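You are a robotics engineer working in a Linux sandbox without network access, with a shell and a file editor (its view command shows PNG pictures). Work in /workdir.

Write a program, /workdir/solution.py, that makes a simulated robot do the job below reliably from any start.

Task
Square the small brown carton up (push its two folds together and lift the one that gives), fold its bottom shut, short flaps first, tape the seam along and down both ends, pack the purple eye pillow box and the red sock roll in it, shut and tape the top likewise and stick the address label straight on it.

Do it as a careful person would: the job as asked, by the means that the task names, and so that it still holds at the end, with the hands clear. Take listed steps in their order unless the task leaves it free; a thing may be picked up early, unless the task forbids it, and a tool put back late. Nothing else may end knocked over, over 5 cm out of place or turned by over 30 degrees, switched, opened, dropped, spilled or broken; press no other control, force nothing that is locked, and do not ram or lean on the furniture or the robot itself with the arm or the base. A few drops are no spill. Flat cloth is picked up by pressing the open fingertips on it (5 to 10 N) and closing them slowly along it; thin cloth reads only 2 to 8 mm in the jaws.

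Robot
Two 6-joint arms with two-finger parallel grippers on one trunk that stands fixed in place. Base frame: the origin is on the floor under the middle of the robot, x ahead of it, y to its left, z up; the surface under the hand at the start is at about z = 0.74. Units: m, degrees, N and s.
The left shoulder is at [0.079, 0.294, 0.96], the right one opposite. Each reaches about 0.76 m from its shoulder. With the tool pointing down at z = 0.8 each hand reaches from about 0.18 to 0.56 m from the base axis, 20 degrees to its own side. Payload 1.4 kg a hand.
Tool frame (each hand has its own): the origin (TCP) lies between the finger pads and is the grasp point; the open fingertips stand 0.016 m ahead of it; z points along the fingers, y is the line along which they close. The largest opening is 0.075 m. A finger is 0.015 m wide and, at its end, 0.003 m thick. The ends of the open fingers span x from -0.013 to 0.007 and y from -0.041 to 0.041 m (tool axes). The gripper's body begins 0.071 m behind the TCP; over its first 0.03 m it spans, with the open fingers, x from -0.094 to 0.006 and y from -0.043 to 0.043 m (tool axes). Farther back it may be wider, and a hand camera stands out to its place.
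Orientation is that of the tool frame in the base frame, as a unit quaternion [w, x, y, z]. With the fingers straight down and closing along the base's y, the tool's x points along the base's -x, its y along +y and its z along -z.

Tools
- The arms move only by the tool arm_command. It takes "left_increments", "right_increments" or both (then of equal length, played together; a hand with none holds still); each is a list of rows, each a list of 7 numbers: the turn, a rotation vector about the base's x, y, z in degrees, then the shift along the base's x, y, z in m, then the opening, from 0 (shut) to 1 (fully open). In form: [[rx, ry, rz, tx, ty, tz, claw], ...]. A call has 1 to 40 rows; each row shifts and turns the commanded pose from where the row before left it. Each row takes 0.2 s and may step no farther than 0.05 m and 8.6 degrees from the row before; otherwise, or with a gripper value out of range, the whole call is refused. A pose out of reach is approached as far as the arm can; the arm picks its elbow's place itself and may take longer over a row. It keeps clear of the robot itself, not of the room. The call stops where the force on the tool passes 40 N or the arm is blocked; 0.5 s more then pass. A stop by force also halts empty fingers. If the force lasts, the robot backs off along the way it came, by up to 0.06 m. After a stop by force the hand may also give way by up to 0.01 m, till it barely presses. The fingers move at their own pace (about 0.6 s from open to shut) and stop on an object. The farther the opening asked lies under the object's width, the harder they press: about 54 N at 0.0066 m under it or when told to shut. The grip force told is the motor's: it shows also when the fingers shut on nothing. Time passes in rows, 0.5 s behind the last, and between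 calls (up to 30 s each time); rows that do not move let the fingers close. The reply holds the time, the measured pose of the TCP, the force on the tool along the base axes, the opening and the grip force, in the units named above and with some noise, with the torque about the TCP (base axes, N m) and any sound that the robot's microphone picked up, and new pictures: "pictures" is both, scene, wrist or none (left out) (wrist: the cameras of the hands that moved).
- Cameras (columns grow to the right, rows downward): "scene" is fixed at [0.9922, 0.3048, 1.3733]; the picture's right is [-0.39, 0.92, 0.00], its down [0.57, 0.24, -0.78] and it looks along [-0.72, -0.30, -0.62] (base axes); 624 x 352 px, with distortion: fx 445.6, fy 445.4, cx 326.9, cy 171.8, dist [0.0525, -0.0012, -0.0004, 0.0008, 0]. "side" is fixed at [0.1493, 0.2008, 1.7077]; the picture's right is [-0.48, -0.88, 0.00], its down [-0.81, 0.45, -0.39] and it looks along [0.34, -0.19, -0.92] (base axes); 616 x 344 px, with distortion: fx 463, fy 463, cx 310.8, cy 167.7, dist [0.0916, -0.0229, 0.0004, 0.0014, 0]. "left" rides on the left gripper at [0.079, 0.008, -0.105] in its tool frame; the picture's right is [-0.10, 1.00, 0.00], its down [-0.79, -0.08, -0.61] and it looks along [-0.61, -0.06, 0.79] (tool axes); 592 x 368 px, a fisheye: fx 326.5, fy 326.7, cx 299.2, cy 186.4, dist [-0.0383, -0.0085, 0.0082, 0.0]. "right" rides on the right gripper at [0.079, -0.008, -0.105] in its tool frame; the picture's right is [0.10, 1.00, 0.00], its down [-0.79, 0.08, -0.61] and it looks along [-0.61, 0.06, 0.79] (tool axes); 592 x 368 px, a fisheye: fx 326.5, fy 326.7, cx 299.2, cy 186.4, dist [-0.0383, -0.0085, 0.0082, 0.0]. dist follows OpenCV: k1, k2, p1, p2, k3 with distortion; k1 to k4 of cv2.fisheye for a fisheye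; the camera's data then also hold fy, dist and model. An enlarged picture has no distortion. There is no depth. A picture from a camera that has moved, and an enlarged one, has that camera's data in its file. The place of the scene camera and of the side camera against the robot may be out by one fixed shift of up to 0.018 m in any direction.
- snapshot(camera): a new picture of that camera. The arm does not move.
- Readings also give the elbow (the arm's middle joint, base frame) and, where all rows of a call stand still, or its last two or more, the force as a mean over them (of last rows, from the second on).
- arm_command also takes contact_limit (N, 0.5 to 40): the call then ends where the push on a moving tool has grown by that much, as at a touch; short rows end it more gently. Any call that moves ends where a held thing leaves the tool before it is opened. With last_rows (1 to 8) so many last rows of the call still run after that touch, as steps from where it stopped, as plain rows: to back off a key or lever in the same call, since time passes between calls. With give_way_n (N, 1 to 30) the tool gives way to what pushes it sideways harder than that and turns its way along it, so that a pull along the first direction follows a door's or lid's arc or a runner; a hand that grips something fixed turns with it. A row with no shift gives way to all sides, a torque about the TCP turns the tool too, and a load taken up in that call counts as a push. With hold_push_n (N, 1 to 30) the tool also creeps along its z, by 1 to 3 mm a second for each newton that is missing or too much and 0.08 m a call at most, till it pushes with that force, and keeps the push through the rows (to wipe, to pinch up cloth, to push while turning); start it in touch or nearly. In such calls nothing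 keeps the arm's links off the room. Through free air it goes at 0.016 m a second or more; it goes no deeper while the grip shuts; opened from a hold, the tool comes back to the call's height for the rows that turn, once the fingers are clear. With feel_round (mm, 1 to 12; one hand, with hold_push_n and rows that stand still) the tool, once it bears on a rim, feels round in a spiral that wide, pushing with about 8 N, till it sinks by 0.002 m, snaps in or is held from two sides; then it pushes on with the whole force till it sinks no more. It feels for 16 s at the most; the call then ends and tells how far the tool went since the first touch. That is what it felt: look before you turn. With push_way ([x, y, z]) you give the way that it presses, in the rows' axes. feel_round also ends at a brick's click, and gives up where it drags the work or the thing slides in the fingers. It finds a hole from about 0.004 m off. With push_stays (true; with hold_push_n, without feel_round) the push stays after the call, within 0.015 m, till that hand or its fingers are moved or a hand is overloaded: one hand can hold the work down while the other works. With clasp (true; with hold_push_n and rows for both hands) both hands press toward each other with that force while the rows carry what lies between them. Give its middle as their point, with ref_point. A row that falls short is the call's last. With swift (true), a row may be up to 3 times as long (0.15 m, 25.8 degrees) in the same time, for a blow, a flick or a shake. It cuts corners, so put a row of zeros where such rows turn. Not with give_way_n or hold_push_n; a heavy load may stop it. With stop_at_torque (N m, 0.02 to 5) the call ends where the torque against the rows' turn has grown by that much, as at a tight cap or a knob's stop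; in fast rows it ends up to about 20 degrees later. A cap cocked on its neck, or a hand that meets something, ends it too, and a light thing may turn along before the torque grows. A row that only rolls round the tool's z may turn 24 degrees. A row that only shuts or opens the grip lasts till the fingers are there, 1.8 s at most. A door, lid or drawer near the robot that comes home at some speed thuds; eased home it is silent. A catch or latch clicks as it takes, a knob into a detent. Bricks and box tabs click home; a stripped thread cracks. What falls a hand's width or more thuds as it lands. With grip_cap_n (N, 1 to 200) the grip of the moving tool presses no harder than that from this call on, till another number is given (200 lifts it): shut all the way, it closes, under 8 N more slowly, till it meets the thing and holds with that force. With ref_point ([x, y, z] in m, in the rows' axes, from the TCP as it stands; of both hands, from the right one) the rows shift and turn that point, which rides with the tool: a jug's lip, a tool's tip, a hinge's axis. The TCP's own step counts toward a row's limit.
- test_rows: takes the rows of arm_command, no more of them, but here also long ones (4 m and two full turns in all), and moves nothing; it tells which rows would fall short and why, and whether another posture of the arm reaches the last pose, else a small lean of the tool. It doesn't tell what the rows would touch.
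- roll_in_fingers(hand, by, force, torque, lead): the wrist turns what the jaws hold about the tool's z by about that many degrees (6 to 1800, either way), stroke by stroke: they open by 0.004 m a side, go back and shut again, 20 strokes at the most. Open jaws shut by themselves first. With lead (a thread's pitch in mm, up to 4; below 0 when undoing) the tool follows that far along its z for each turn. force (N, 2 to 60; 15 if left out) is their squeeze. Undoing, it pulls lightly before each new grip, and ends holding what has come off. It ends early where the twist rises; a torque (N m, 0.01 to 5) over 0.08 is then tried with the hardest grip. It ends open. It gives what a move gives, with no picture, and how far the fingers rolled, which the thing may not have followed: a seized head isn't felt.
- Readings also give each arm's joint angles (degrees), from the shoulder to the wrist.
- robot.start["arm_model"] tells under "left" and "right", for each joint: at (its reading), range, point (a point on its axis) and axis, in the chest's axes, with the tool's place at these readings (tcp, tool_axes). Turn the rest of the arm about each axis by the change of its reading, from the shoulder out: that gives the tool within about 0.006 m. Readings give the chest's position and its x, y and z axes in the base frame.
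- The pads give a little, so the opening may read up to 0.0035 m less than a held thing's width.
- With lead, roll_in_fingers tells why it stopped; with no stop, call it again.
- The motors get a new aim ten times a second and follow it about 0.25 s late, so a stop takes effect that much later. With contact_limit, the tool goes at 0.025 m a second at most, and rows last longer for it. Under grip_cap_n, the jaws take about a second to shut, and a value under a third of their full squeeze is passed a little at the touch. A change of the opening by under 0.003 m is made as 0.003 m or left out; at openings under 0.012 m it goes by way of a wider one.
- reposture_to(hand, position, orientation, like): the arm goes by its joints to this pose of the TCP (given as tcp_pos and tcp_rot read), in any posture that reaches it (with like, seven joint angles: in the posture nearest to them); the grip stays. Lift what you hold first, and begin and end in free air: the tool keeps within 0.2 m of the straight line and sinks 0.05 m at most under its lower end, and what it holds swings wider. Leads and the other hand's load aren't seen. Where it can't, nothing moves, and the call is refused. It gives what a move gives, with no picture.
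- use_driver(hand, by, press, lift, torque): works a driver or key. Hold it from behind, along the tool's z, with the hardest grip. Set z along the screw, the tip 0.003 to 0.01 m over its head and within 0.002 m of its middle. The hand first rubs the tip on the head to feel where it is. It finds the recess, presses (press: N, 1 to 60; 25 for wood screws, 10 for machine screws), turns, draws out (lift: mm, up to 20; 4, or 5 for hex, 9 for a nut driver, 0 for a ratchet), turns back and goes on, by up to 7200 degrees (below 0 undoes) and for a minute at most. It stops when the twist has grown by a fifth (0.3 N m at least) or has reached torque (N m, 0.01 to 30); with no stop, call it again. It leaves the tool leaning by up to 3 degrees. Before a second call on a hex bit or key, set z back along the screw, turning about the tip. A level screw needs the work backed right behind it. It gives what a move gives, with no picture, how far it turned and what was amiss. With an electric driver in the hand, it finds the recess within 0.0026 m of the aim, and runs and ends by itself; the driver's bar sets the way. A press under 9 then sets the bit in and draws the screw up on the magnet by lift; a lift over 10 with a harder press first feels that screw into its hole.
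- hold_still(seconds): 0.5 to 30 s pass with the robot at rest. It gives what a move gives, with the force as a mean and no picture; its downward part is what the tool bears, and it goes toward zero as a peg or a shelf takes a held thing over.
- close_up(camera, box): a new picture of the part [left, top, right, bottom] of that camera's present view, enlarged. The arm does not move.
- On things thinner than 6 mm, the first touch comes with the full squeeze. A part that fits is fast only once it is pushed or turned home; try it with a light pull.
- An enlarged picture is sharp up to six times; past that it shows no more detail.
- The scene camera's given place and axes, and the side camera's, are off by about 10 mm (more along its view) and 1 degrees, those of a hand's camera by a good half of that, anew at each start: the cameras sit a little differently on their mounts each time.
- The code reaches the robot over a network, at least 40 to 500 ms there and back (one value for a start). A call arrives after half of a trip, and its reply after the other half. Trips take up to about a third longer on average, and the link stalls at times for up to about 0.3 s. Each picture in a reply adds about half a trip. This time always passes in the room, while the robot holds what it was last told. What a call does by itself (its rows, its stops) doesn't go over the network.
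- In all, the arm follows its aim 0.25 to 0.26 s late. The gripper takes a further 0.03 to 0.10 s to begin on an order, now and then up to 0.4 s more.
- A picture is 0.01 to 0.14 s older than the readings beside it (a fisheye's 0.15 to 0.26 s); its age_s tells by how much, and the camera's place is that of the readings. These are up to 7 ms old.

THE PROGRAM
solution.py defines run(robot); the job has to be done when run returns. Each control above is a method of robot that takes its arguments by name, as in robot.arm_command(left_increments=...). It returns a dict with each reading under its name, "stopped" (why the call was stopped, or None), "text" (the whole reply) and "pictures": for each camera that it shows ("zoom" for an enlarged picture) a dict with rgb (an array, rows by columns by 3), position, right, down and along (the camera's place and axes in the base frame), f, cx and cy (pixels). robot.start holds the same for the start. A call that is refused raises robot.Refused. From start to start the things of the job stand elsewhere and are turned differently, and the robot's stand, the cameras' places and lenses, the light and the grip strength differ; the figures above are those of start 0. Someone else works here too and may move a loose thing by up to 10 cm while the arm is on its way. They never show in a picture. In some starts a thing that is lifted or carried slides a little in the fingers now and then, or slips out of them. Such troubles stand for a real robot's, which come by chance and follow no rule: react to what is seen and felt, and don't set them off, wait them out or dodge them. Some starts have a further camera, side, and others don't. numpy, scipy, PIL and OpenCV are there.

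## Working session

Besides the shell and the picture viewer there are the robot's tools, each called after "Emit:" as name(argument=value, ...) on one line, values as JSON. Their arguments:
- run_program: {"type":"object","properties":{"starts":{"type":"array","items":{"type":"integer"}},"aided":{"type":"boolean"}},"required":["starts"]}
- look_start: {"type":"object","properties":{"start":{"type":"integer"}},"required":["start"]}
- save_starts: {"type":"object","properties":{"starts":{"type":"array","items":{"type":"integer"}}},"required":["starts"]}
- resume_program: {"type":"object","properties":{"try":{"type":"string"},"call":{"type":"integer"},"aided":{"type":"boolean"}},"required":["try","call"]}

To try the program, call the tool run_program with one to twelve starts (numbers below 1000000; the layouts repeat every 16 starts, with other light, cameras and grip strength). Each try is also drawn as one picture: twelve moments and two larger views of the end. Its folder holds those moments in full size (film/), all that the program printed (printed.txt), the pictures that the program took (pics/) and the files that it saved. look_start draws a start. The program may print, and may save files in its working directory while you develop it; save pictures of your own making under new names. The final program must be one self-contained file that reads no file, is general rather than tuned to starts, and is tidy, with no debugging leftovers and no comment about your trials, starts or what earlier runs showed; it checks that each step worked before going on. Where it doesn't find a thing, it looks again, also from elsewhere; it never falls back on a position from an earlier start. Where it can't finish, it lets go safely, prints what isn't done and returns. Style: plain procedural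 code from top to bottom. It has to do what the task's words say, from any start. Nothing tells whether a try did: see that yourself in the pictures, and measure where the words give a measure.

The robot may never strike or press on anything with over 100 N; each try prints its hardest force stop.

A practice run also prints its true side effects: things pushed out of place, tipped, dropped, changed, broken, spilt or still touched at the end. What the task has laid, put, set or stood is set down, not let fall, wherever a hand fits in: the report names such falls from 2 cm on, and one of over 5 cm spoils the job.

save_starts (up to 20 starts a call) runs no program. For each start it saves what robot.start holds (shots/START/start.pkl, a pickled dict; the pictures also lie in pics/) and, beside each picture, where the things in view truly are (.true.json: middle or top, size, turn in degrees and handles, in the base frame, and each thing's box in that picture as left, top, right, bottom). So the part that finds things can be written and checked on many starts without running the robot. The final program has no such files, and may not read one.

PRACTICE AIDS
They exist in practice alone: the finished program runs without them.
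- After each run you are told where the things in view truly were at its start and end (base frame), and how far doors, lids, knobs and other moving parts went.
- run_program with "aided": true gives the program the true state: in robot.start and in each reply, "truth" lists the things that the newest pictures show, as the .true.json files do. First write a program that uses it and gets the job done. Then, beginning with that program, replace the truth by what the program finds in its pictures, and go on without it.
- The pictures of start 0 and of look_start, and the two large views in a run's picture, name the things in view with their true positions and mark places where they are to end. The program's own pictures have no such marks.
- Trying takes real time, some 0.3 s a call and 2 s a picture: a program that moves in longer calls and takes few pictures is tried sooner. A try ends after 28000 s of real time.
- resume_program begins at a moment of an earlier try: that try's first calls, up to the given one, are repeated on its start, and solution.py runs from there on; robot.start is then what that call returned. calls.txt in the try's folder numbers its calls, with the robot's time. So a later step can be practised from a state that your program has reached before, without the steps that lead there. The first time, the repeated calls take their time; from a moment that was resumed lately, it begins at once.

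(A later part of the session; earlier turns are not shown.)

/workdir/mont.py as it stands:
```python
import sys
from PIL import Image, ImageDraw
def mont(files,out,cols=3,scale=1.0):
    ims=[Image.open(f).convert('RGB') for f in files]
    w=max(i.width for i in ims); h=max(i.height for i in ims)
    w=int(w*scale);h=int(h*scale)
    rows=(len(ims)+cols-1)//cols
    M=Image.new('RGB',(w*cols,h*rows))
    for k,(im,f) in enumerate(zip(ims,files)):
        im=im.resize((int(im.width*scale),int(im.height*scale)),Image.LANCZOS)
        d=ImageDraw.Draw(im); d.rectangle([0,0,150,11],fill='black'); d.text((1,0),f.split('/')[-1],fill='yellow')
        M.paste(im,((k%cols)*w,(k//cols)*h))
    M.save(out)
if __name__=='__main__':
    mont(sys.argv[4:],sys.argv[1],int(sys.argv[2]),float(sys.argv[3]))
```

```bash
cd /workdir && cat dev/f_carton.py dev/dbg.py dev/off.py b.sh v.sh
```

```text
# ---------------------------------------------------------------- handling the carton

def note_carton(T=None, skew=None, flaps=None):
    carton = S.setdefault("carton", {})
    carton.update({k: v for k, v in dict(T=T, skew=skew, flaps=flaps).items() if v is not None})
    S["things"]["carton"] = carton_slabs(carton["T"], carton["skew"], carton["flaps"])


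def tip(hand):
    return apply(tool(hand), TIP)


def ease(hand, poses, skip=("carton", "table", "arm")):
    """How comfortably an arm follows these poses: below 0 it cannot, 1 is ample."""
    found = [joints(hand, T) for T in poses]
    margin = min(m for _, m in found)
    jump = max([np.abs(a[0] - b[0]).max() for a, b in zip(found, found[1:])], default=0)
    if margin < 4 or jump > 70:
        return min(margin - 4, 70 - jump) / 20 - 1
    return min((margin - 4) / 20, (min(clearance(hand, q, skip) for q, _ in found) - 0.005) / 0.02, 1) + margin / 1000


def square_up():
    """Pushes the flat carton's folds together, lifts the one that gives, and bends the walls well past square."""
    T = S["carton"]["T"]
    across, ahead = T[:3, 0], T[:3, 2]
    fold = apply(T, (LENGTH / 2, 0, 0)) * (1, 1, 0) + TABLE * EZ - 0.005 * ahead

    def arc(angle, radius, rise=0.0):
        angle = math.radians(angle)
        return fold - across * (LENGTH + radius * math.cos(angle)) + EZ * (0.002 + radius * math.sin(angle) + rise)

    spots = {"left": fold + 0.012 * across + 0.012 * EZ, "right": fold - (LENGTH + WIDTH + 0.016) * across + 0.014 * EZ}
    R = {}
    for hand, lean in (("left", -0.7), ("right", 1.0)):
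        options = [aim(across * lean - EZ + ahead * forward, -ahead) for forward in (0, 0.15, 0.3, 0.45, 0.6, 0.8)]
        points = [spots[hand] - 0.03 * EZ] + [arc(a, 0.138) for a in (45, 90, 135) if hand == "right"]
        R[hand] = max(options, key=lambda R: min(18, min(joints(hand, at_tip(R, p))[1] for p in points)))
        travel(hand, at_tip(R[hand], spots[hand] + 0.08 * EZ), 0.0 if hand == "left" else 0.09)

    def go(left, right, **options):
        for hand, (push, rise) in (("left", left), ("right", right)):
            spots[hand] = spots[hand] - SIGN[hand] * push * across + rise * EZ
        move({hand: at_tip(R[hand], spots[hand]) for hand in SIGN}, **options)

    go((0, 0), (0, 0))
    settle({hand: at_tip(R[hand], spots[hand]) for hand in SIGN})
    go((0, -0.025), (0, -0.02), step=0.005)
    go((0.02, 0), (0.035, 0), step=0.005)
    go((0.01, 0), (0.01, 0.05), step=0.005)
    upright = dict(R)
    R = {hand: turn(ahead, -5 * SIGN[hand]) @ R[hand] for hand in SIGN}
    go((0.025, 0), (0.03, 0.012), step=0.005, wait=3)
    R = upright
    fold = fold + across * ((tip("left") - fold) @ across - 0.004)
    left = at_tip(R["left"], fold - 0.011 * across - 0.013 * EZ)
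    rising = [(30, 0.115, 0.03), (45, 0.13, 0.02), (60, 0.135, 0.01), (75, 0.135), (90, 0.135), (100, 0.135)]
    move({"left": left, "right": [at_tip(R["right"], arc(*a)) for a in rising]}, step=0.008)
    move({"left": [shifted(left, 0.02 * across + 0.04 * EZ), shifted(left, 0.08 * across + 0.17 * EZ)]})
    move({"right": [at_tip(R["right"], arc(a, 0.138)) for a in range(105, 136, 6)]}, step=0.01, wait=36)
    move({"right": [at_tip(R["right"], arc(a, 0.152, 0.008)) for a in range(125, 60, -10)]}, step=0.012)
    move({"right": shifted(S["goal"]["right"], -0.05 * across + 0.03 * EZ)})
    note_carton(shifted(T, across * ((fold - apply(T, (LENGTH / 2, 0, 0))) @ across)), 80)


def flap_grip(k, side, slant, roll):
    """The tool's pose, in the carton's frame, with the open flap k between the jaws."""
    z = turn(EY, slant) @ -EZ
    return carton_slabs(np.eye(4), 90, np.zeros(8))[4 + k][0] @ pose(aim(z, roll * np.cross(EY, z)), (side, 0, 0.008))


def heading(R):
    """How far the carton's length is turned from across the robot."""
    return math.degrees(math.atan2(-R[0, 0] * np.sign(R[1, 0]), abs(R[1, 0])))


def carton_corners(T):
    return np.vstack([box_corners(slab) for slab in carton_slabs(T, 90, S["carton"]["flaps"])])


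def tilted(T, degrees):
    """The resting carton tipped over its far edge, or, below 0, over its near one."""
    ahead = turn(EZ, heading(T)) @ EX
    edge = T[:3, 3] * (1, 1, 0) + TABLE * EZ + ahead * np.sign(degrees) * ((carton_corners(T) - T[:3, 3]) @ ahead * np.sign(degrees)).max()
    return pose(np.eye(3), edge) @ pose(turn(np.cross(EZ, ahead), degrees), (0, 0, 0)) @ pose(np.eye(3), -edge) @ T


def through_air(A, B, rise=0.035):
    """The carton's poses from A to B, lifted clear of the table in between."""
    n = max(2, math.ceil(gap(A, B)[1] / 15))
    way = []
    for t in np.linspace(0, 1, n + 1):
        level = between(turn_about(A, -heading(A)), turn_about(B, -heading(B)), t)
        T = turn_about(level, heading(A) + t * (heading(B) - heading(A)))
        way.append(shifted(resting(T[:3, :3], *T[:2, 3]), rise * EZ))
    return [A] + way + [B]


def turn_about(T, yaw):
    return pose(turn(EZ, yaw) @ T[:3, :3], T[:3, 3])


def plan_stand_up(ends):
    """The hand and its poses that best stand the lying carton up by its upper flap, at one of the ends."""
    A, things, claws = S["carton"]["T"], dict(S["things"]), dict(S["claw"])
    k = 4 * int(A[0, 2] < 0) + 2 * int(A[2, 1] > 0)
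    S["things"]["carton"] = [slab for n, slab in enumerate(things["carton"]) if n != 4 + k]
    S["claw"].update(left=1.0, right=1.0)
    square = turn(EY, 90) @ turn_about(A, -heading(A))[:3, :3].round()
    best = (-1, None, None, None, None, None)
    for pitch in (18, 26, 34):
        arc = [tilted(A, a) for a in np.linspace(0.01, pitch, 4)]
        ways = []
        for (yaw, x, y), worth in ends:
            B = resting(turn(EZ, yaw) @ square, x, y)
            way = through_air(arc[-1], B)
            if min(carton_room(T) for T in arc[2:] + way + [B]) > 0.01:
                ways.append((way, B, worth))
        for hand, slant, roll, side in itertools.product(SIGN, range(-60, 61, 15), (1, -1), (-0.035, 0, 0.035)):
            K = flap_grip(k, side, slant, roll)
            held, rim = arc[-1] @ K, apply(K, (0, 0, -0.03 / math.cos(math.radians(slant))))
            up = held[:3, 1] * np.sign(held[2, 1])
            hook = [shifted(held, apply(T, rim) - apply(arc[-1], rim) + up * rise) for T, rise in zip(arc, (0.015, 0.03, 0.03, 0.03))]
            hook = [backed(hook[0], 0.075)] + hook
            start = ease(hand, hook[:2], ("arm",)) - pitch / 300
            for way, B, worth in ways:
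                if start + worth > best[0] and joints(hand, B @ K)[1] > 6:
                    poses = [T @ K for T in way]
                    rating = min(start, ease(hand, hook[2:] + poses + [backed(B @ K, 0.06)], ("carton", "arm"))) + worth
                    best = max(best, (rating, hand, hook, poses, B, (slant, roll, side, pitch)), key=lambda b: b[0])
    S["things"], S["claw"] = things, claws
    return best


def stand_up(ends):
    rating, hand, hook, poses, B, how = plan_stand_up(ends)
    print("stand up", rating, hand, how, heading(B), B[:3, 3])
    travel(OTHER[hand], rest_pose(OTHER[hand]))
    travel(hand, hook[0], 1.0, exact=True)
    move({hand: hook[1]}, step=0.01)

    move({hand: hook[2:]}, step=0.01)
    tell("hooked"); say("", hand)
    move({hand: poses[0]}, {hand: 0.0}, step=0.01, wait=2)
    tell("pinched"); say("", hand)
    for T in poses[1:]:
        move({hand: T}, step=0.012)
        pass
    move({}, {hand: 0.6}, wait=2)
    move({hand: backed(poses[-1], 0.07)})
    note_carton(B, 90)


def carton_room(T):
    """How far the carton, at this pose, keeps from the other things."""
    points = np.vstack([box_corners(slab) for slab in carton_slabs(T, 90, S["carton"]["flaps"])])
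    return room(np.c_[points, np.zeros(len(points))], [s for name, thing in S["things"].items() if name != "carton" for s in thing])


def resting(R, x, y):
    """The carton's pose on the table at x, y, turned so."""
    corners = np.vstack([box_corners(slab) for slab in carton_slabs(pose(R, (0, 0, 0)), 90, S["carton"]["flaps"])])
    return pose(R, (x, y, TABLE - corners[:, 2].min()))


def swivel(yaw):
    """Turns the standing carton on the spot, with a finger near a corner of each short wall."""
    A = S["carton"]["T"]
    angles = np.linspace(0, yaw - heading(A), math.ceil(abs(yaw - heading(A)) / 10) + 1)
    along = A[:3, 0] * np.sign(A[1, 0])
    across = np.cross(EZ, along) * np.sign(angles[-1])
    S["claw"].update(left=0.0, right=0.0)
    ways = {}
    for hand, s in SIGN.items():
        spot = s * (along * (LENGTH / 2 + BOARD) + across * 0.052) + EZ * (HEIGHT / 2 - 0.025)
        options = []
        for forward, roll in itertools.product((0, 0.3, 0.6), range(-90, 91, 30)):
            z = -EZ - 0.6 * s * along + forward * np.cross(along, EZ)
            K = at_tip(turn(z, roll) @ aim(z, -s * along), spot)
            clear = shifted(K, 0.015 * s * along)
            way = [pose(turn(EZ, a), A[:3, 3]) @ T for a, T in zip([0, *angles, angles[-1]], [clear] + [K] * len(angles) + [clear])]
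            options.append((ease(hand, way, ("carton", "arm")) - forward / 10, way))
        rating, ways[hand] = max(options, key=lambda o: o[0])
        print("swivel", hand, rating)
    for hand, way in ways.items():
        travel(hand, shifted(way[0], 0.04 * EZ), 0.0)
    move({hand: way[0] for hand, way in ways.items()})
    settle({hand: way[0] for hand, way in ways.items()})
    move({hand: way[1:] for hand, way in ways.items()}, step=0.01)
    move({hand: shifted(way[-1], 0.04 * EZ) for hand, way in ways.items()})
    note_carton(turn_about(A, angles[-1]))


def plan_roll(A, back):
    """The carton's poses as it rolls over its far edge and slides back, and both hands' poses on its short walls."""
    ahead, across = turn(EZ, heading(A)) @ EX, turn(EZ, heading(A)) @ EY
    tilts = np.linspace(0.01, 90, 10)
    way = [shifted(tilted(A, a), -ahead * back * np.interp(a, (0, 40, 70, 90), (0, 0.65, 0.65, 1))) for a in tilts]
    worst, plan = min(carton_room(T) for T in way[3:]) / 0.02, {}
    for hand, s in SIGN.items():
        spot = apply(inv(A), A[:3, 3] + s * across * (LENGTH / 2 + BOARD) - 0.05 * ahead + (HEIGHT / 2 - 0.025) * EZ)
        options = []
        for lean, dip, roll in itertools.product((8, 12, 16, 20, 24), (0, 20, 40, 60), range(-120, 1, 20)):
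            side = turn(across, dip) @ ahead
            z = side * math.sin(math.radians(lean)) - s * across * math.cos(math.radians(lean))
            poses = [at_tip(turn(s * -z, a - 45 + roll) @ aim(z, -side), apply(T, spot), vec(0, 0, 0.016)) for a, T in zip(tilts, way)]
            clear = [shifted(T, 0.025 * s * across) for T in (poses[0], poses[-1])]
            rating = ease(hand, [clear[0], *poses[::3], clear[1]], ("carton", "arm"))
            options.append((min(rating, 0.3 + rating / 10) - lean / 60 + 0.3 - abs(roll) / 1500, [clear[0], *poses, clear[1]], (lean, dip, roll, rating)))
        rating, plan[hand], how = max(options, key=lambda o: o[0])
        worst = min(worst, rating)
        S["how"] = S.get("how", [])[-1:] + [np.round(how, 2).tolist()]
    return worst, way, plan


def roll_over(back):
    """Clasps the standing carton by its short walls and lays it down away from the robot."""
    S["claw"].update(left=0.0, right=0.0)
    rating, way, plan = plan_roll(S["carton"]["T"], back)
    print("roll", rating, S["how"])
    across = turn(EZ, heading(way[0])) @ EY
    for hand, poses in plan.items():
        travel(hand, poses[0], 0.0)
    settle({hand: poses[0] for hand, poses in plan.items()})
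    move({hand: poses[1] for hand, poses in plan.items()}, step=0.006)
    for hand, s in SIGN.items():
        push(hand, -6 * s * across)
    move({hand: poses[1] for hand, poses in plan.items()}, wait=2)
    for k in range(2, len(way) + 1):
        move({hand: shifted(poses[k], 0.005 * EZ * (k < len(way))) for hand, poses in plan.items()}, step=0.012)
        rel2("way")
    for hand in SIGN:
        push(hand)
    move({hand: poses[-2:] for hand, poses in plan.items()}, step=0.008)
    note_carton(way[-1])


# ---- development helpers
import pickle, time
from PIL import Image
np.set_printoptions(precision=4, suppress=True, linewidth=200)
def shot(name, cam, box=None):
    r = S['robot'].snapshot(camera=cam) if box is None else S['robot'].close_up(camera=cam, box=[int(b) for b in box])
    p = dict(list(r['pictures'].values())[0])
    Image.fromarray(p['rgb']).save(f'z_{name}.png')
    S['truth'] = r.get('truth')
    pickle.dump(dict(pic=p, reply={k: v for k, v in S['reply'].items() if k != 'pictures'}, truth=r.get('truth')), open(f'z_{name}.pkl', 'wb'))
    return p
def cam0(cam):
    if 'cams' not in S: S['cams'] = {}
    if cam not in S['cams']:
        S['cams'][cam] = S['robot'].start.get('pictures', {}).get(cam) or S['robot'].snapshot(camera=cam)['pictures'][cam]
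    return S['cams'][cam]
def zoom(name, cam, centre, half):
    p = cam0(cam); T = camera_pose(p)
    c = project(p, T, np.array(centre, float)); h = half * p['f'] / np.linalg.norm(np.array(centre) - T[:3, 3])
    H, W = p['rgb'].shape[:2]
    return shot(name, cam, [max(0, c[0] - h), max(0, c[1] - h), min(W, c[0] + h), min(H, c[1] + h)])
def truth(name):
    for t in S.get('truth') or []:
        if t['name'].endswith(name): return t
def angles():
    out = []
    for t in S.get('truth') or []:
        n = t['name'].replace('small brown carton', 'C')
        if 'now' in t: out.append(''.join(w[0] for w in n.split()[1:]) + '=%.0f' % t['now'])
        elif n == 'C': out.insert(0, 'C %s yaw %s tilt %s' % (t['centre'], t['yaw'], t['tilt']))
    return ' '.join(out[:1] + sorted(out[1:]))
def say(tag, *hands):
    r = S['reply']
    for h in hands:
        M, G = tool(h), S['goal'][h]
        print(tag, h[0], 't', r['time'], 'p', M[:3, 3], 'err', ((M[:3, 3] - G[:3, 3]) * 1000).round(1), round(gap(M, G)[1], 1), 'F', r[h + '_wrist_force'], 'w', r[h + '_grip_width'], 'm %.0f' % joints(h, M)[1], (r['stopped'] or '')[:90])
def log(*a):
    with open('log.txt', 'a') as f: f.write(' '.join(str(x) for x in a) + '\n')
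print = log if not globals().get('OFFLINE') else print

def true_place():
    S['truth'] = S['robot'].start['truth']
    b = truth('back wall'); c = truth('back top flap')['centre']; a = truth('left wall')['centre']
    d = np.array(a) - b['centre']; yaw = math.degrees(math.atan2(d[1], d[0])) - 90
    m = np.array(b['centre']) + unit(d * (1, 1, 0)) * 0.075
    return vec(m[0], m[1], yaw)
def save_state(name='state'):
    pickle.dump({k: v for k, v in S.items() if k not in ('robot', 'views', 'cams')} | {'reply': {k: v for k, v in S['reply'].items() if k != 'pictures'}}, open(name + '.pkl', 'wb'))
    print('STATE', name, 'time', S['reply']['time'])
def load_state(robot, path):
    S.clear(); S.update(pickle.load(open('/workdir/runs/' + path + '.pkl', 'rb'))); S['robot'] = Spy(robot)
    if 'left_tcp_pos' in robot.start: S['reply'] = robot.start
    S.setdefault('push', {h: (TIP, np.zeros(3)) for h in SIGN}); S.setdefault('weight', {h: (TIP, np.zeros(3)) for h in SIGN})
    if 'drag' not in S:
        S['drag'] = {}; S['lead'] = {}; S['told'] = {}; take_stock(SIGN)
def draw_fit(v, slabs, C=None, inner=True, name=None):
    C = v['C'] if C is None else C
    im = v['pic']['rgb'].copy(); hid = v['hidden'] > 0; im[hid] = im[hid] // 4 * 3 + np.uint8([0, 0, 50])
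    e = find_edges(v, C, slabs, 3, inner)
    if e:
        for f, n, o, w in zip(e['found'], e['normal'], e['offset'], e['weight']):
            u = f - n * o; cv2.circle(im, (int(round(u[0])), int(round(u[1]))), 1, (0, 255, 0) if w > 0 and abs(o) < 1.8 else (255, 0, 0), -1)
    if name: Image.fromarray(im).save(f'z_{name}.png')
    return im
def keep_view(name, hand):
    v = look(hand); Image.fromarray(v['pic']['rgb']).save(f'z_{name}.png')
    pickle.dump(dict(pic=dict(v['pic']), C=v['C'], T=v['T'], q=v['q'], hand=hand), open(f'z_{name}.pkl', 'wb')); return v
def keep_zoom(name, hand, centre, half, aspect=0.65):
    p = cam0(hand); C = tool(hand) @ mount(hand, S['errors'][hand]); c = project(p, C, np.array(centre, float)); h = half * p['f'] / np.linalg.norm(centre - C[:3, 3])
    box = [int(x) for x in (max(0, c[0] - h), max(0, c[1] - h * aspect), min(591, c[0] + h), min(367, c[1] + h * aspect))]
    z = dict(list(S['robot'].close_up(camera=hand, box=box)['pictures'].values())[0]); Image.fromarray(z['rgb']).save(f'z_{name}.png')
    N = tool(hand) ; told = read_pose(S['reply'], hand) @ mount(hand, np.zeros(18))
    pickle.dump(dict(pic=z, C=C @ inv(told) @ camera_pose(z), T=N, hand=hand), open(f'z_{name}.pkl', 'wb'))
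ROLLER_=vec(0.141,-0.0495,0)
NAMES=['front','left','back','right']
def true_carton(tr=None, quiet=True):
    """(T, skew, flaps) from the truth of the scene and side cameras."""
    if tr is None:
        tr = []
        for cam in ('scene', 'side'):
            try: tr += S['robot'].snapshot(camera=cam).get('truth') or []
            except Exception: pass
        S['truth'] = list({t['name']: t for t in tr}.values())
    d = {t['name'].replace('small brown carton ', ''): t for t in tr}
    old = S.get('carton') or dict(T=np.eye(4), skew=90, flaps=np.zeros(8))
    skew = d['left wall']['now'] if 'left wall' in d else 180 - d['back wall']['now'] if 'back wall' in d else old['skew']
    flaps = np.array(old['flaps'], float); A, B = [], []
    names = [f'{n} {e} flap' for e in ('bottom', 'top') for n in NAMES]
    for k, n in enumerate(names):
        if n in d: flaps[k] = d[n]['now']
    sl = carton_slabs(np.eye(4), skew, flaps)
    for k, n in enumerate(names):
        if n in d:
            T, h = sl[4 + k]; A += [apply(T, (0, 0, -h[2])), T[:3, 3]]; B += [d[n]['pivot'], d[n]['centre']]
    for k, n in ((0, 'small brown carton'), (1, 'left wall'), (2, 'back wall'), (3, 'right wall')):
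        if n in d: A.append(sl[k][0][:3, 3]); B.append(d[n]['centre'])
    A, B = np.array(A), np.array(B); u, _, v = np.linalg.svd((B - B.mean(0)).T @ (A - A.mean(0)))
    R = u @ np.diag([1, 1, np.linalg.det(u @ v)]) @ v; T = pose(R, B.mean(0) - R @ A.mean(0))
    if not quiet: print('fit', np.abs(apply(T, A) - B).max().round(4), len(A))
    return dict(T=T, skew=skew, flaps=flaps)
def tell(tag):
    c = true_carton(); T = c['T']
    print(tag, 't', S['reply']['time'], 'at', T[:3, 3].round(3), 'x', T[:3, 0].round(2), 'z', T[:3, 2].round(2), 'skew', round(c['skew'], 1), c['flaps'].round(0)); return c
def true_things():
    for t in S['truth']:
        for key, name in (('tape gun', 'gun'), ('sock roll', 'sock'), ('pillow box', 'box'), ('feeder', 'feeder')):
            if t['name'].endswith(key):
                S['things'][name] = [(pose(turn(EZ, t['yaw']), t['centre']), np.array(t['size']) / 2)]
        if t['name'].endswith('address label') and t['centre'][2] < 0.82:
            S['things']['label'] = [(pose(turn(EZ, t['yaw']), t['centre']), vec(0.038, 0.057, 0.002))]
        if t['name'].endswith('leaflet'):
            S['things']['leaflet'] = [(pose(turn(EZ, t['yaw'] + 90) @ turn(EY, 20), vec(*t['centre']) + (-0.035, 0, 0)), vec(0.012, 0.21, 0.145))]
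class Spy:
    def __init__(s, robot): s.r = robot; s.start = robot.start; s.Refused = getattr(robot, 'Refused', None); s.n = 0
    def __getattr__(s, k):
        f = getattr(s.r, k)
        def g(**a):
            out = f(**a); s.n += 1
            odd = [l for l in out['text'].split('\n') if l.strip() and not l.startswith(('time:', 'left_', 'right_', 'chest ', 'left joints', 'right joints', 'stops so far'))]
            if odd and k not in ('snapshot', 'close_up'): print('  !', s.n, out.get('time'), ' | '.join(odd)[:300])
            return out
        return g
def rel(tag):
    c=tell(tag); T=c['T']
    for h in SIGN:
        M=inv(T)@tool(h); w=S['reply'][h+'_grip_width']/2
        print('    ',h[0],(apply(M,[(0.007,-w,0.015),(0.007,w,0.015)])*1000).round(0).astype(int).tolist(),'err',((tool(h)[:3,3]-S['goal'][h][:3,3])*1000).round(0),round(gap(tool(h),S['goal'][h])[1],1),'F',S['reply'][h+'_wrist_force'])
def see_carton():
    note_carton(**tell('see')); true_things()
def rel2(tag):
    c=true_carton(); T=c['T']; s=f"{tag} z {T[2,3]:.3f} pitch {math.degrees(math.asin(-T[2,2])):.0f} yaw {math.degrees(math.asin(-T[0,0])):.0f} roll {math.degrees(math.asin(T[2,0])):.0f} sk {c['skew']:.0f}"
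    for h in SIGN:
        M=inv(T)@tool(h); w=S['reply'][h+'_grip_width']/2
        s+=f" {h[0]} {(apply(M,[(0.007,-w,0.015),(0.007,w,0.015)])*1000).round(0).astype(int).ravel()} ln{math.degrees(math.acos(abs(M[0,2]))):.0f} e{((tool(h)[:3,3]-S['goal'][h][:3,3])*1000).round(0).astype(int)} F{np.round(S['reply'][h+'_wrist_force']).astype(int)}"
    print(s); return T
def dev_leaflet(): S['things']['leaflet']=[(pose(turn(EY,20),(S['mat'][0]+0.245,S['mat'][1],0.87)),vec(0.012,0.3,0.145))]; S['things'].pop('clutter',None)
def trace(stage, aims):
    if S.get('quiet'): return
    c_=true_carton(); print(np.round(stage,3),c_['T'][:3,3].round(3),round(c_['skew']),c_['flaps'].round(0),[(S['lead'][h].round(0).astype(int).tolist(),((tool(h)[:3,3]-aims[h][0][:3,3])*1000).round(0).astype(int).tolist()) for h in aims])
    if S.get('film'): zoom(S['film'],'scene',c_['T'][:3,3]+(0,0,0.08),0.14); S['film']+=1
def trace_gun(F,H,st):
    if S.get('quiet'): return
    G=inv(F)@tool('right')@inv(H); r=apply(G,ROLLER); T=S['carton']['T']; c=true_carton(); t=truth('tape gun'); A=F[:3,:3]
    print(np.round(st,3),'roller',(r*1000).round(0),'g',round(math.degrees(math.atan2(-G[0,0],-G[2,0]))),'F',(np.array(S['reply']['right_wrist_force'])@A).round(0),'C',((c['T'][:3,3]-T[:3,3])@A*1000).round(0),c['flaps'][4*upper_end():][:4].round(0),'slip',t and ((apply(inv(F),t['centre'])-G[:3,3])*1000).round(0))
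def true_gun():
    true_carton(); t=truth('tape gun') or dict(yaw=60,centre=(0.479,-0.463,0.769)); note_gun(pose(turn(EZ,t['yaw']),t['centre']))
def peek(h,target,eye,name=None):
    best=[]
    for roll in range(0,360,20):
        z=unit(target-eye); C=pose(turn(z,roll)@aim(z,EZ+0.01*EX)@turn(EX,-14),eye); T=C@inv(mount(h,S['errors'][h])); q,m=joints(h,T)
        if m>5: best.append((min(m/20,clearance(h,q)/0.03),roll,T))
    b=max(best); travel(h,b[2],1.0); shot(name or h,h)
import glob,pickle,sys,os,json
OFFLINE=True
for _f in sorted(glob.glob('/workdir/dev/[a-h]_*.py'))+['/workdir/dev/dbg.py']: exec(compile(open(_f).read(),_f,'exec'))
def load(f): return pickle.load(open(f,'rb'))
def sheet(ims,cols,out='/tmp/a.png',scale=1):
    ims=[cv2.resize(i,None,fx=scale,fy=scale) if scale!=1 else i for i in ims]
    h=max(i.shape[0] for i in ims); w=max(i.shape[1] for i in ims)
    M=np.zeros((h*((len(ims)+cols-1)//cols),w*cols,3),np.uint8)
    for k,i in enumerate(ims):
        if i.ndim==2: i=np.dstack([i]*3)
        M[(k//cols)*h:(k//cols)*h+i.shape[0],(k%cols)*w:(k%cols)*w+i.shape[1]]=i
    cv2.imwrite(out,M[...,::-1])
#!/bin/bash
# b.sh xNN : build solution.py from parts + experiment
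cd /workdir/dev; cat [a-h]_*.py dbg.py $1.py > ../solution.py; python3 -m py_compile ../solution.py
#!/bin/bash
# v.sh [cols] [scale] [glob] [dir]: montage of z_*.png of the newest run, print its log
cd /workdir; d=${4:-$(ls -dt runs/* | head -1)}; echo $d $(date +%H:%M); cat $d/log.txt | cut -c1-230 | tail -${N:-70}; tail -1 $d/calls.txt
python3 mont.py /tmp/a.png ${1:-3} ${2:-1} $(ls -tr $d/z_${3:-*}.png | sort -V)
```

```bash
cd /workdir && cat dev/c_cam.py dev/d_fit.py
```

```text
# ---------------------------------------------------------------- cameras

def camera_pose(pic):
    u, _, v = np.linalg.svd(np.column_stack([pic["right"], pic["down"], pic["along"]]))
    return pose(u @ v, pic["position"])


def project(pic, T, points):
    """Pixels of base-frame points in a picture whose camera stands at T."""
    p = (np.asarray(points, float) - T[:3, 3]) @ T[:3, :3]
    k = pic.get("dist")
    if pic.get("model") == "fisheye":
        r = np.hypot(p[..., 0], p[..., 1]) + 1e-12
        a = np.arctan2(r, p[..., 2])
        s = a * (1 + k[0] * a ** 2 + k[1] * a ** 4 + k[2] * a ** 6 + k[3] * a ** 8) / r
        x, y = p[..., 0] * s, p[..., 1] * s
    else:
        z = np.maximum(p[..., 2], 1e-3)
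        x, y = p[..., 0] / z, p[..., 1] / z
        if k is not None:
            r = np.minimum(x * x + y * y, 2.0)
            s = 1 + k[0] * r + k[1] * r * r + k[4] * r ** 3
            x, y = (x * s + 2 * k[2] * x * y + k[3] * (r + 2 * x * x), y * s + k[2] * (r + 2 * y * y) + 2 * k[3] * x * y)
    return np.stack([pic["f"] * x + pic["cx"], pic.get("fy", pic["f"]) * y + pic["cy"]], -1)


def rays(pic, T, pixels):
    """Unit directions in the base frame that the pixels look along."""
    pixels = np.asarray(pixels, float)
    x = (pixels[..., 0] - pic["cx"]) / pic["f"]
    y = (pixels[..., 1] - pic["cy"]) / pic.get("fy", pic["f"])
    k = pic.get("dist")
    r = np.hypot(x, y) + 1e-12
    a = r.copy()
    if pic.get("model") == "fisheye":
        for _ in range(8):
            a = r / (1 + k[0] * a ** 2 + k[1] * a ** 4 + k[2] * a ** 6 + k[3] * a ** 8)
    else:
        for _ in range(0 if k is None else 8):
            a = r / (1 + k[0] * a ** 2 + k[1] * a ** 4 + k[4] * a ** 6)
        a = np.arctan(a)
    return np.stack([x / r * np.sin(a), y / r * np.sin(a), np.cos(a)], -1) @ T[:3, :3].T


def on_level(pic, T, pixels, z):
    d = rays(pic, T, pixels)
    return T[:3, 3] + d * ((z - T[2, 3]) / np.minimum(d[..., 2:], -1e-3))


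# ---------------------------------------------------------------- shapes, and fitting them to pictures

LENGTH, WIDTH, HEIGHT, BOARD, FLAP = 0.22, 0.15, 0.1015, 0.0035, 0.076


def carton_slabs(T, skew, flaps):
    """The carton's panels as (pose, half size): four walls, four bottom flaps, four top flaps.

    Its frame has x along the length, y from the front wall to the back wall and z from bottom to top.
    Walls and flaps go front, left, back, right; a flap is open at 0 degrees and shut at 90.
    """
    lean = vec(-math.cos(math.radians(skew)), math.sin(math.radians(skew)), 0) * WIDTH
    a, b = vec(-LENGTH / 2, -WIDTH / 2, 0), vec(LENGTH / 2, -WIDTH / 2, 0)
    corners = [a, b, b + lean, a + lean]
    walls, ends = [], [[], []]
    for k in range(4):
        p, q = corners[k], corners[(k + 1) % 4]
        along, size = unit(q - p), np.linalg.norm(q - p)
        inward = vec(-along[1], along[0], 0)
        middle = (p + q) / 2 - inward * BOARD / 2
        high = HEIGHT / 2 - BOARD * (k % 2)
        walls.append((T @ pose(np.column_stack([along, inward, EZ]), middle), vec(size / 2, BOARD / 2, high)))
        for end, up in enumerate((-EZ, EZ)):
            angle = math.radians(flaps[4 * end + k])
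            out = up * math.cos(angle) + inward * math.sin(angle)
            R = np.column_stack([along, np.cross(out, along), out])
            ends[end].append((T @ pose(R, middle + up * high + out * FLAP / 2),
                              vec(size / 2 - (0.005 if k % 2 else 0.001), BOARD / 2, FLAP / 2)))
    return walls + ends[0] + ends[1]


def cast(slabs, origin, directions):
    """Distance to the first slab along each ray (inf where there is none), and the normal there."""
    depth, normal = np.full(len(directions), np.inf), np.zeros((len(directions), 3))
    for T, half in slabs:
        o, d = (origin - T[:3, 3]) @ T[:3, :3], directions @ T[:3, :3]
        d = np.where(np.abs(d) < 1e-9, 1e-9, d)
        near, far = (-np.sign(d) * half - o) / d, (np.sign(d) * half - o) / d
        face, t = near.argmax(1), near.max(1)
        hit = (t < far.min(1)) & (t > 0) & (t < depth)
        depth[hit] = t[hit]
        normal[hit] = T[:3, :3].T[face[hit]] * -np.sign(d[hit, face[hit]])[:, None]
    return depth, normal


def slab_edges(half, spacing):
    """Points along a slab's edges in its own frame, with the edges' directions."""
    points, ways = [], []
    for k in range(3):
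        n = int(2 * half[k] / spacing)
        if n < 2:
            continue
        for s in (-1, 1):
            for t in (-1, 1):
                p = np.zeros((n, 3))
                p[:, k] = (np.arange(n) + 0.5) / n * 2 - 1
                p[:, (k + 1) % 3], p[:, (k + 2) % 3] = s, t
                points.append(p * half)
                ways.append(np.tile(np.eye(3)[k], (n, 1)))
    return np.vstack(points), np.vstack(ways)


def gripper_parts(width):
    """Corner points of the convex parts of a hand, in its tool frame."""
    def block(xs, ys, zs):
        return [(x, y, z) for x in xs for y in ys for z in zs]
    parts = []
    for s in (-1, 1):
        y = s * width / 2
        middle = block((-0.056, 0.008), (y, y + s * 0.026), (-0.055,))
        parts.append(block((-0.009, 0.007), (y, y + s * 0.003), (0.016,)) + middle)
        parts.append(middle + block((-0.094, 0.008), (y, y + s * 0.028), (-0.065, -0.075)))
    side = max(0.045, width / 2 + 0.028)
    parts.append(block((-0.094, 0.008), (-side, side), (-0.068, -0.1)))
    parts.append(block((-0.085, -0.012), (-0.032, 0.032), (-0.1, -0.2)))
    parts.append(block((-0.012, 0.102), (-0.014, 0.014), (-0.106, -0.136)))
    return [np.array(p) for p in parts]


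def hull_mask(pic, C, parts):
    """The pixels that convex parts, given by their corners in the base frame, cover."""
    mask = np.zeros(pic["rgb"].shape[:2], np.uint8)
    t = np.linspace(0, 1, 5)[:, None, None, None]
    for p in parts:
        p = (p[:, None] * t + p[None] * (1 - t)).reshape(-1, 3)
        p = p[(p - C[:3, 3]) @ C[:3, 2] > 0.012]
        if len(p) > 2:
            cv2.fillConvexPoly(mask, cv2.convexHull(np.clip(project(pic, C, p), -5000, 5000).astype(np.int32)), 1)
    return mask


def grow(mask, n):
    return cv2.dilate(mask.astype(np.uint8), cv2.getStructuringElement(cv2.MORPH_ELLIPSE, (2 * n + 1, 2 * n + 1))) > 0


def tint(rgb):
    """Logarithms of red over green and of blue over green, which shade hardly changes."""
    v = np.log(np.asarray(rgb, np.float32) + 6)
    return np.stack([v[..., 0] - v[..., 1], v[..., 2] - v[..., 1]], -1)


def sample(image, pixels):
    pixels = np.asarray(pixels, np.float32)
    flat = pixels.reshape(-1, 2)
    flat = np.vstack([flat, np.zeros((-len(flat) % 512, 2), np.float32)]).reshape(-1, 512, 2)
    out = cv2.remap(image, flat[..., 0], flat[..., 1], cv2.INTER_LINEAR, borderMode=cv2.BORDER_REPLICATE)
    return out.reshape(-1, *image.shape[2:])[:pixels.size // 2].reshape(pixels.shape[:-1] + image.shape[2:])


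def find_edges(view, C, slabs, reach, inner=False, spacing=0.01):
    """Pairs points on the slabs' visible edges with the edges that the picture shows near them."""
    pic, eye = view["pic"], C[:3, 3]
    parts = [slab_edges(half, spacing) for _, half in slabs]
    index = np.concatenate([np.full(len(p), k) for k, (p, _) in enumerate(parts)])
    local = np.vstack([p for p, _ in parts])
    world = np.vstack([apply(T, p) for (T, _), (p, _) in zip(slabs, parts)])
    way = np.vstack([w @ T[:3, :3].T for (T, _), (_, w) in zip(slabs, parts)])
    at = project(pic, C, world)
    along = project(pic, C, world + 0.001 * way) - at
    along /= np.linalg.norm(along, axis=1, keepdims=True) + 1e-9
    normal = along[:, ::-1] * (1, -1)
    far = np.linalg.norm(world - eye, axis=1)
    rows, columns = pic["rgb"].shape[:2]
    keep = ((world - eye) @ C[:3, 2] > 0.02) & (at > 3).all(1) & (at < (columns - 4, rows - 4)).all(1)
    keep &= cast(slabs, eye, (world - eye) / far[:, None])[0] > far - 0.001
    index, local, at, along, normal, far = (v[keep] for v in (index, local, at, along, normal, far))
    if not len(at):
        return None
    (d0, n0), (d1, n1) = (cast(slabs, eye, rays(pic, C, at + s * 0.7 * normal)) for s in (-1, 1))
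    normal[np.isinf(d0)] *= -1
    outline = np.isinf(d0) != np.isinf(d1)
    outline &= np.isinf(cast(slabs, eye, rays(pic, C, at + 4 * normal))[0])
    keep = outline.copy()
    if inner:
        (d2, n2), (d3, n3) = (cast(slabs, eye, rays(pic, C, at + s * 5 * normal)) for s in (-1, 1))
        both = np.isfinite(d0) & np.isfinite(d1) & np.isfinite(d2) & np.isfinite(d3)
        with np.errstate(invalid="ignore"):
            keep |= both & ((np.abs(d0 - d1) > 0.012) | (((n0 * n1).sum(1) < 0.8) & ((n2 * n3).sum(1) < 0.8)))
    index, local, at, along, normal, far, outline = (v[keep] for v in (index, local, at, along, normal, far, outline))
    if not len(at):
        return None
    steps = np.arange(-reach - 3, reach + 4)
    grid = (at[:, None, None] + normal[:, None, None] * steps[None, :, None, None]
            + along[:, None, None] * np.arange(-2, 3)[None, None, :, None])
    colour, like, hidden = (sample(view[k], grid).mean(2) for k in ("tone", "like", "hidden"))
    hidden = np.maximum(hidden, ((grid < 0) | (grid > (columns - 1, rows - 1))).any((2, 3)))
    change = np.linalg.norm(colour[:, 2:] - colour[:, :-2], axis=2)
    strong = change[:, 2:-2]
    peak = (strong >= change[:, 1:-3]) & (strong >= change[:, 3:-1])
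    inside, outside = like[:, :-6], like[:, 6:]
    worth = np.where(outline[:, None], np.clip(inside - outside, 0.03, 1) * inside, 0.5 * np.minimum(inside, outside))
    seen = (hidden[:, :-6] < 0.1) & (hidden[:, 6:] < 0.1) & (hidden[:, 3:-3] < 0.1)
    score = np.minimum(strong / 0.12, 1) * worth * peak * seen * np.exp(-0.5 * (steps[3:-3] / reach) ** 2)
    best, n = score.argmax(1), np.arange(len(at))
    a, b, c = (change[n, best + k] for k in (1, 2, 3))
    offset = steps[3:-3][best] + np.clip(0.5 * (a - c) / np.minimum(a - 2 * b + c, -1e-6), -0.5, 0.5)
    weight = score[n, best]
    return dict(index=index, local=local, normal=normal, found=at + normal * offset[:, None], offset=offset,
                weight=np.where(weight > 0.08, np.sqrt(weight), 0), outline=outline, open=seen[:, reach])


def edge_misses(view, C, slabs, edges):
    T = np.array([T for T, _ in slabs])[edges["index"]]
    world = np.einsum("nij,nj->ni", T[:, :3, :3], edges["local"]) + T[:, :3, 3]
    return ((project(view["pic"], C, world) - edges["found"]) * edges["normal"]).sum(1)


def fit_edges(views, model, x0, spread, reaches=(24, 16, 10, 6, 4, 3), inner=False, centre=None):
    """Moves the numbers x, each within about its spread, till model(x) lies on the pictures' edges.

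    model(x) gives the slabs and each view's camera pose. Returns x and the share of edges that agree.
    """
    x, spread = np.array(x0, float), np.array(spread, float)
    centre = x.copy() if centre is None else np.array(centre, float)
    for reach in reaches:
        slabs, cameras = model(x)
        found = [find_edges(v, C, slabs, reach, inner and reach <= 6) for v, C in zip(views, cameras)]
        if all(e is None for e in found):
            return x, 0.0
        weight, outline, shown = (np.concatenate([e[k] for e in found if e]) for k in ("weight", "outline", "open"))

        def misses(x):
            slabs, cameras = model(x)
            return np.concatenate([edge_misses(v, C, slabs, e) for v, C, e in zip(views, cameras, found) if e])
        r = misses(x)
        J = np.column_stack([(misses(x + 0.01 * d) - r) / 0.01 for d in np.diag(spread)])
        u, step = (x - centre) / spread, np.zeros(len(x))
        for scale in np.geomspace(reach, max(0.8, reach / 5), 8):
            w = weight ** 2 / (1 + ((r + J @ step) / scale) ** 2) ** 2 / max(1.5, reach / 4) ** 2
            step = -np.linalg.solve((J.T * w) @ J + np.eye(len(x)), (J.T * w) @ r + u)
        x += step * spread
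    agree = (np.abs(misses(x)) < 2) & (weight > 0)
    return x, (agree & outline & shown).sum() / max(20, (outline & shown).sum())
```

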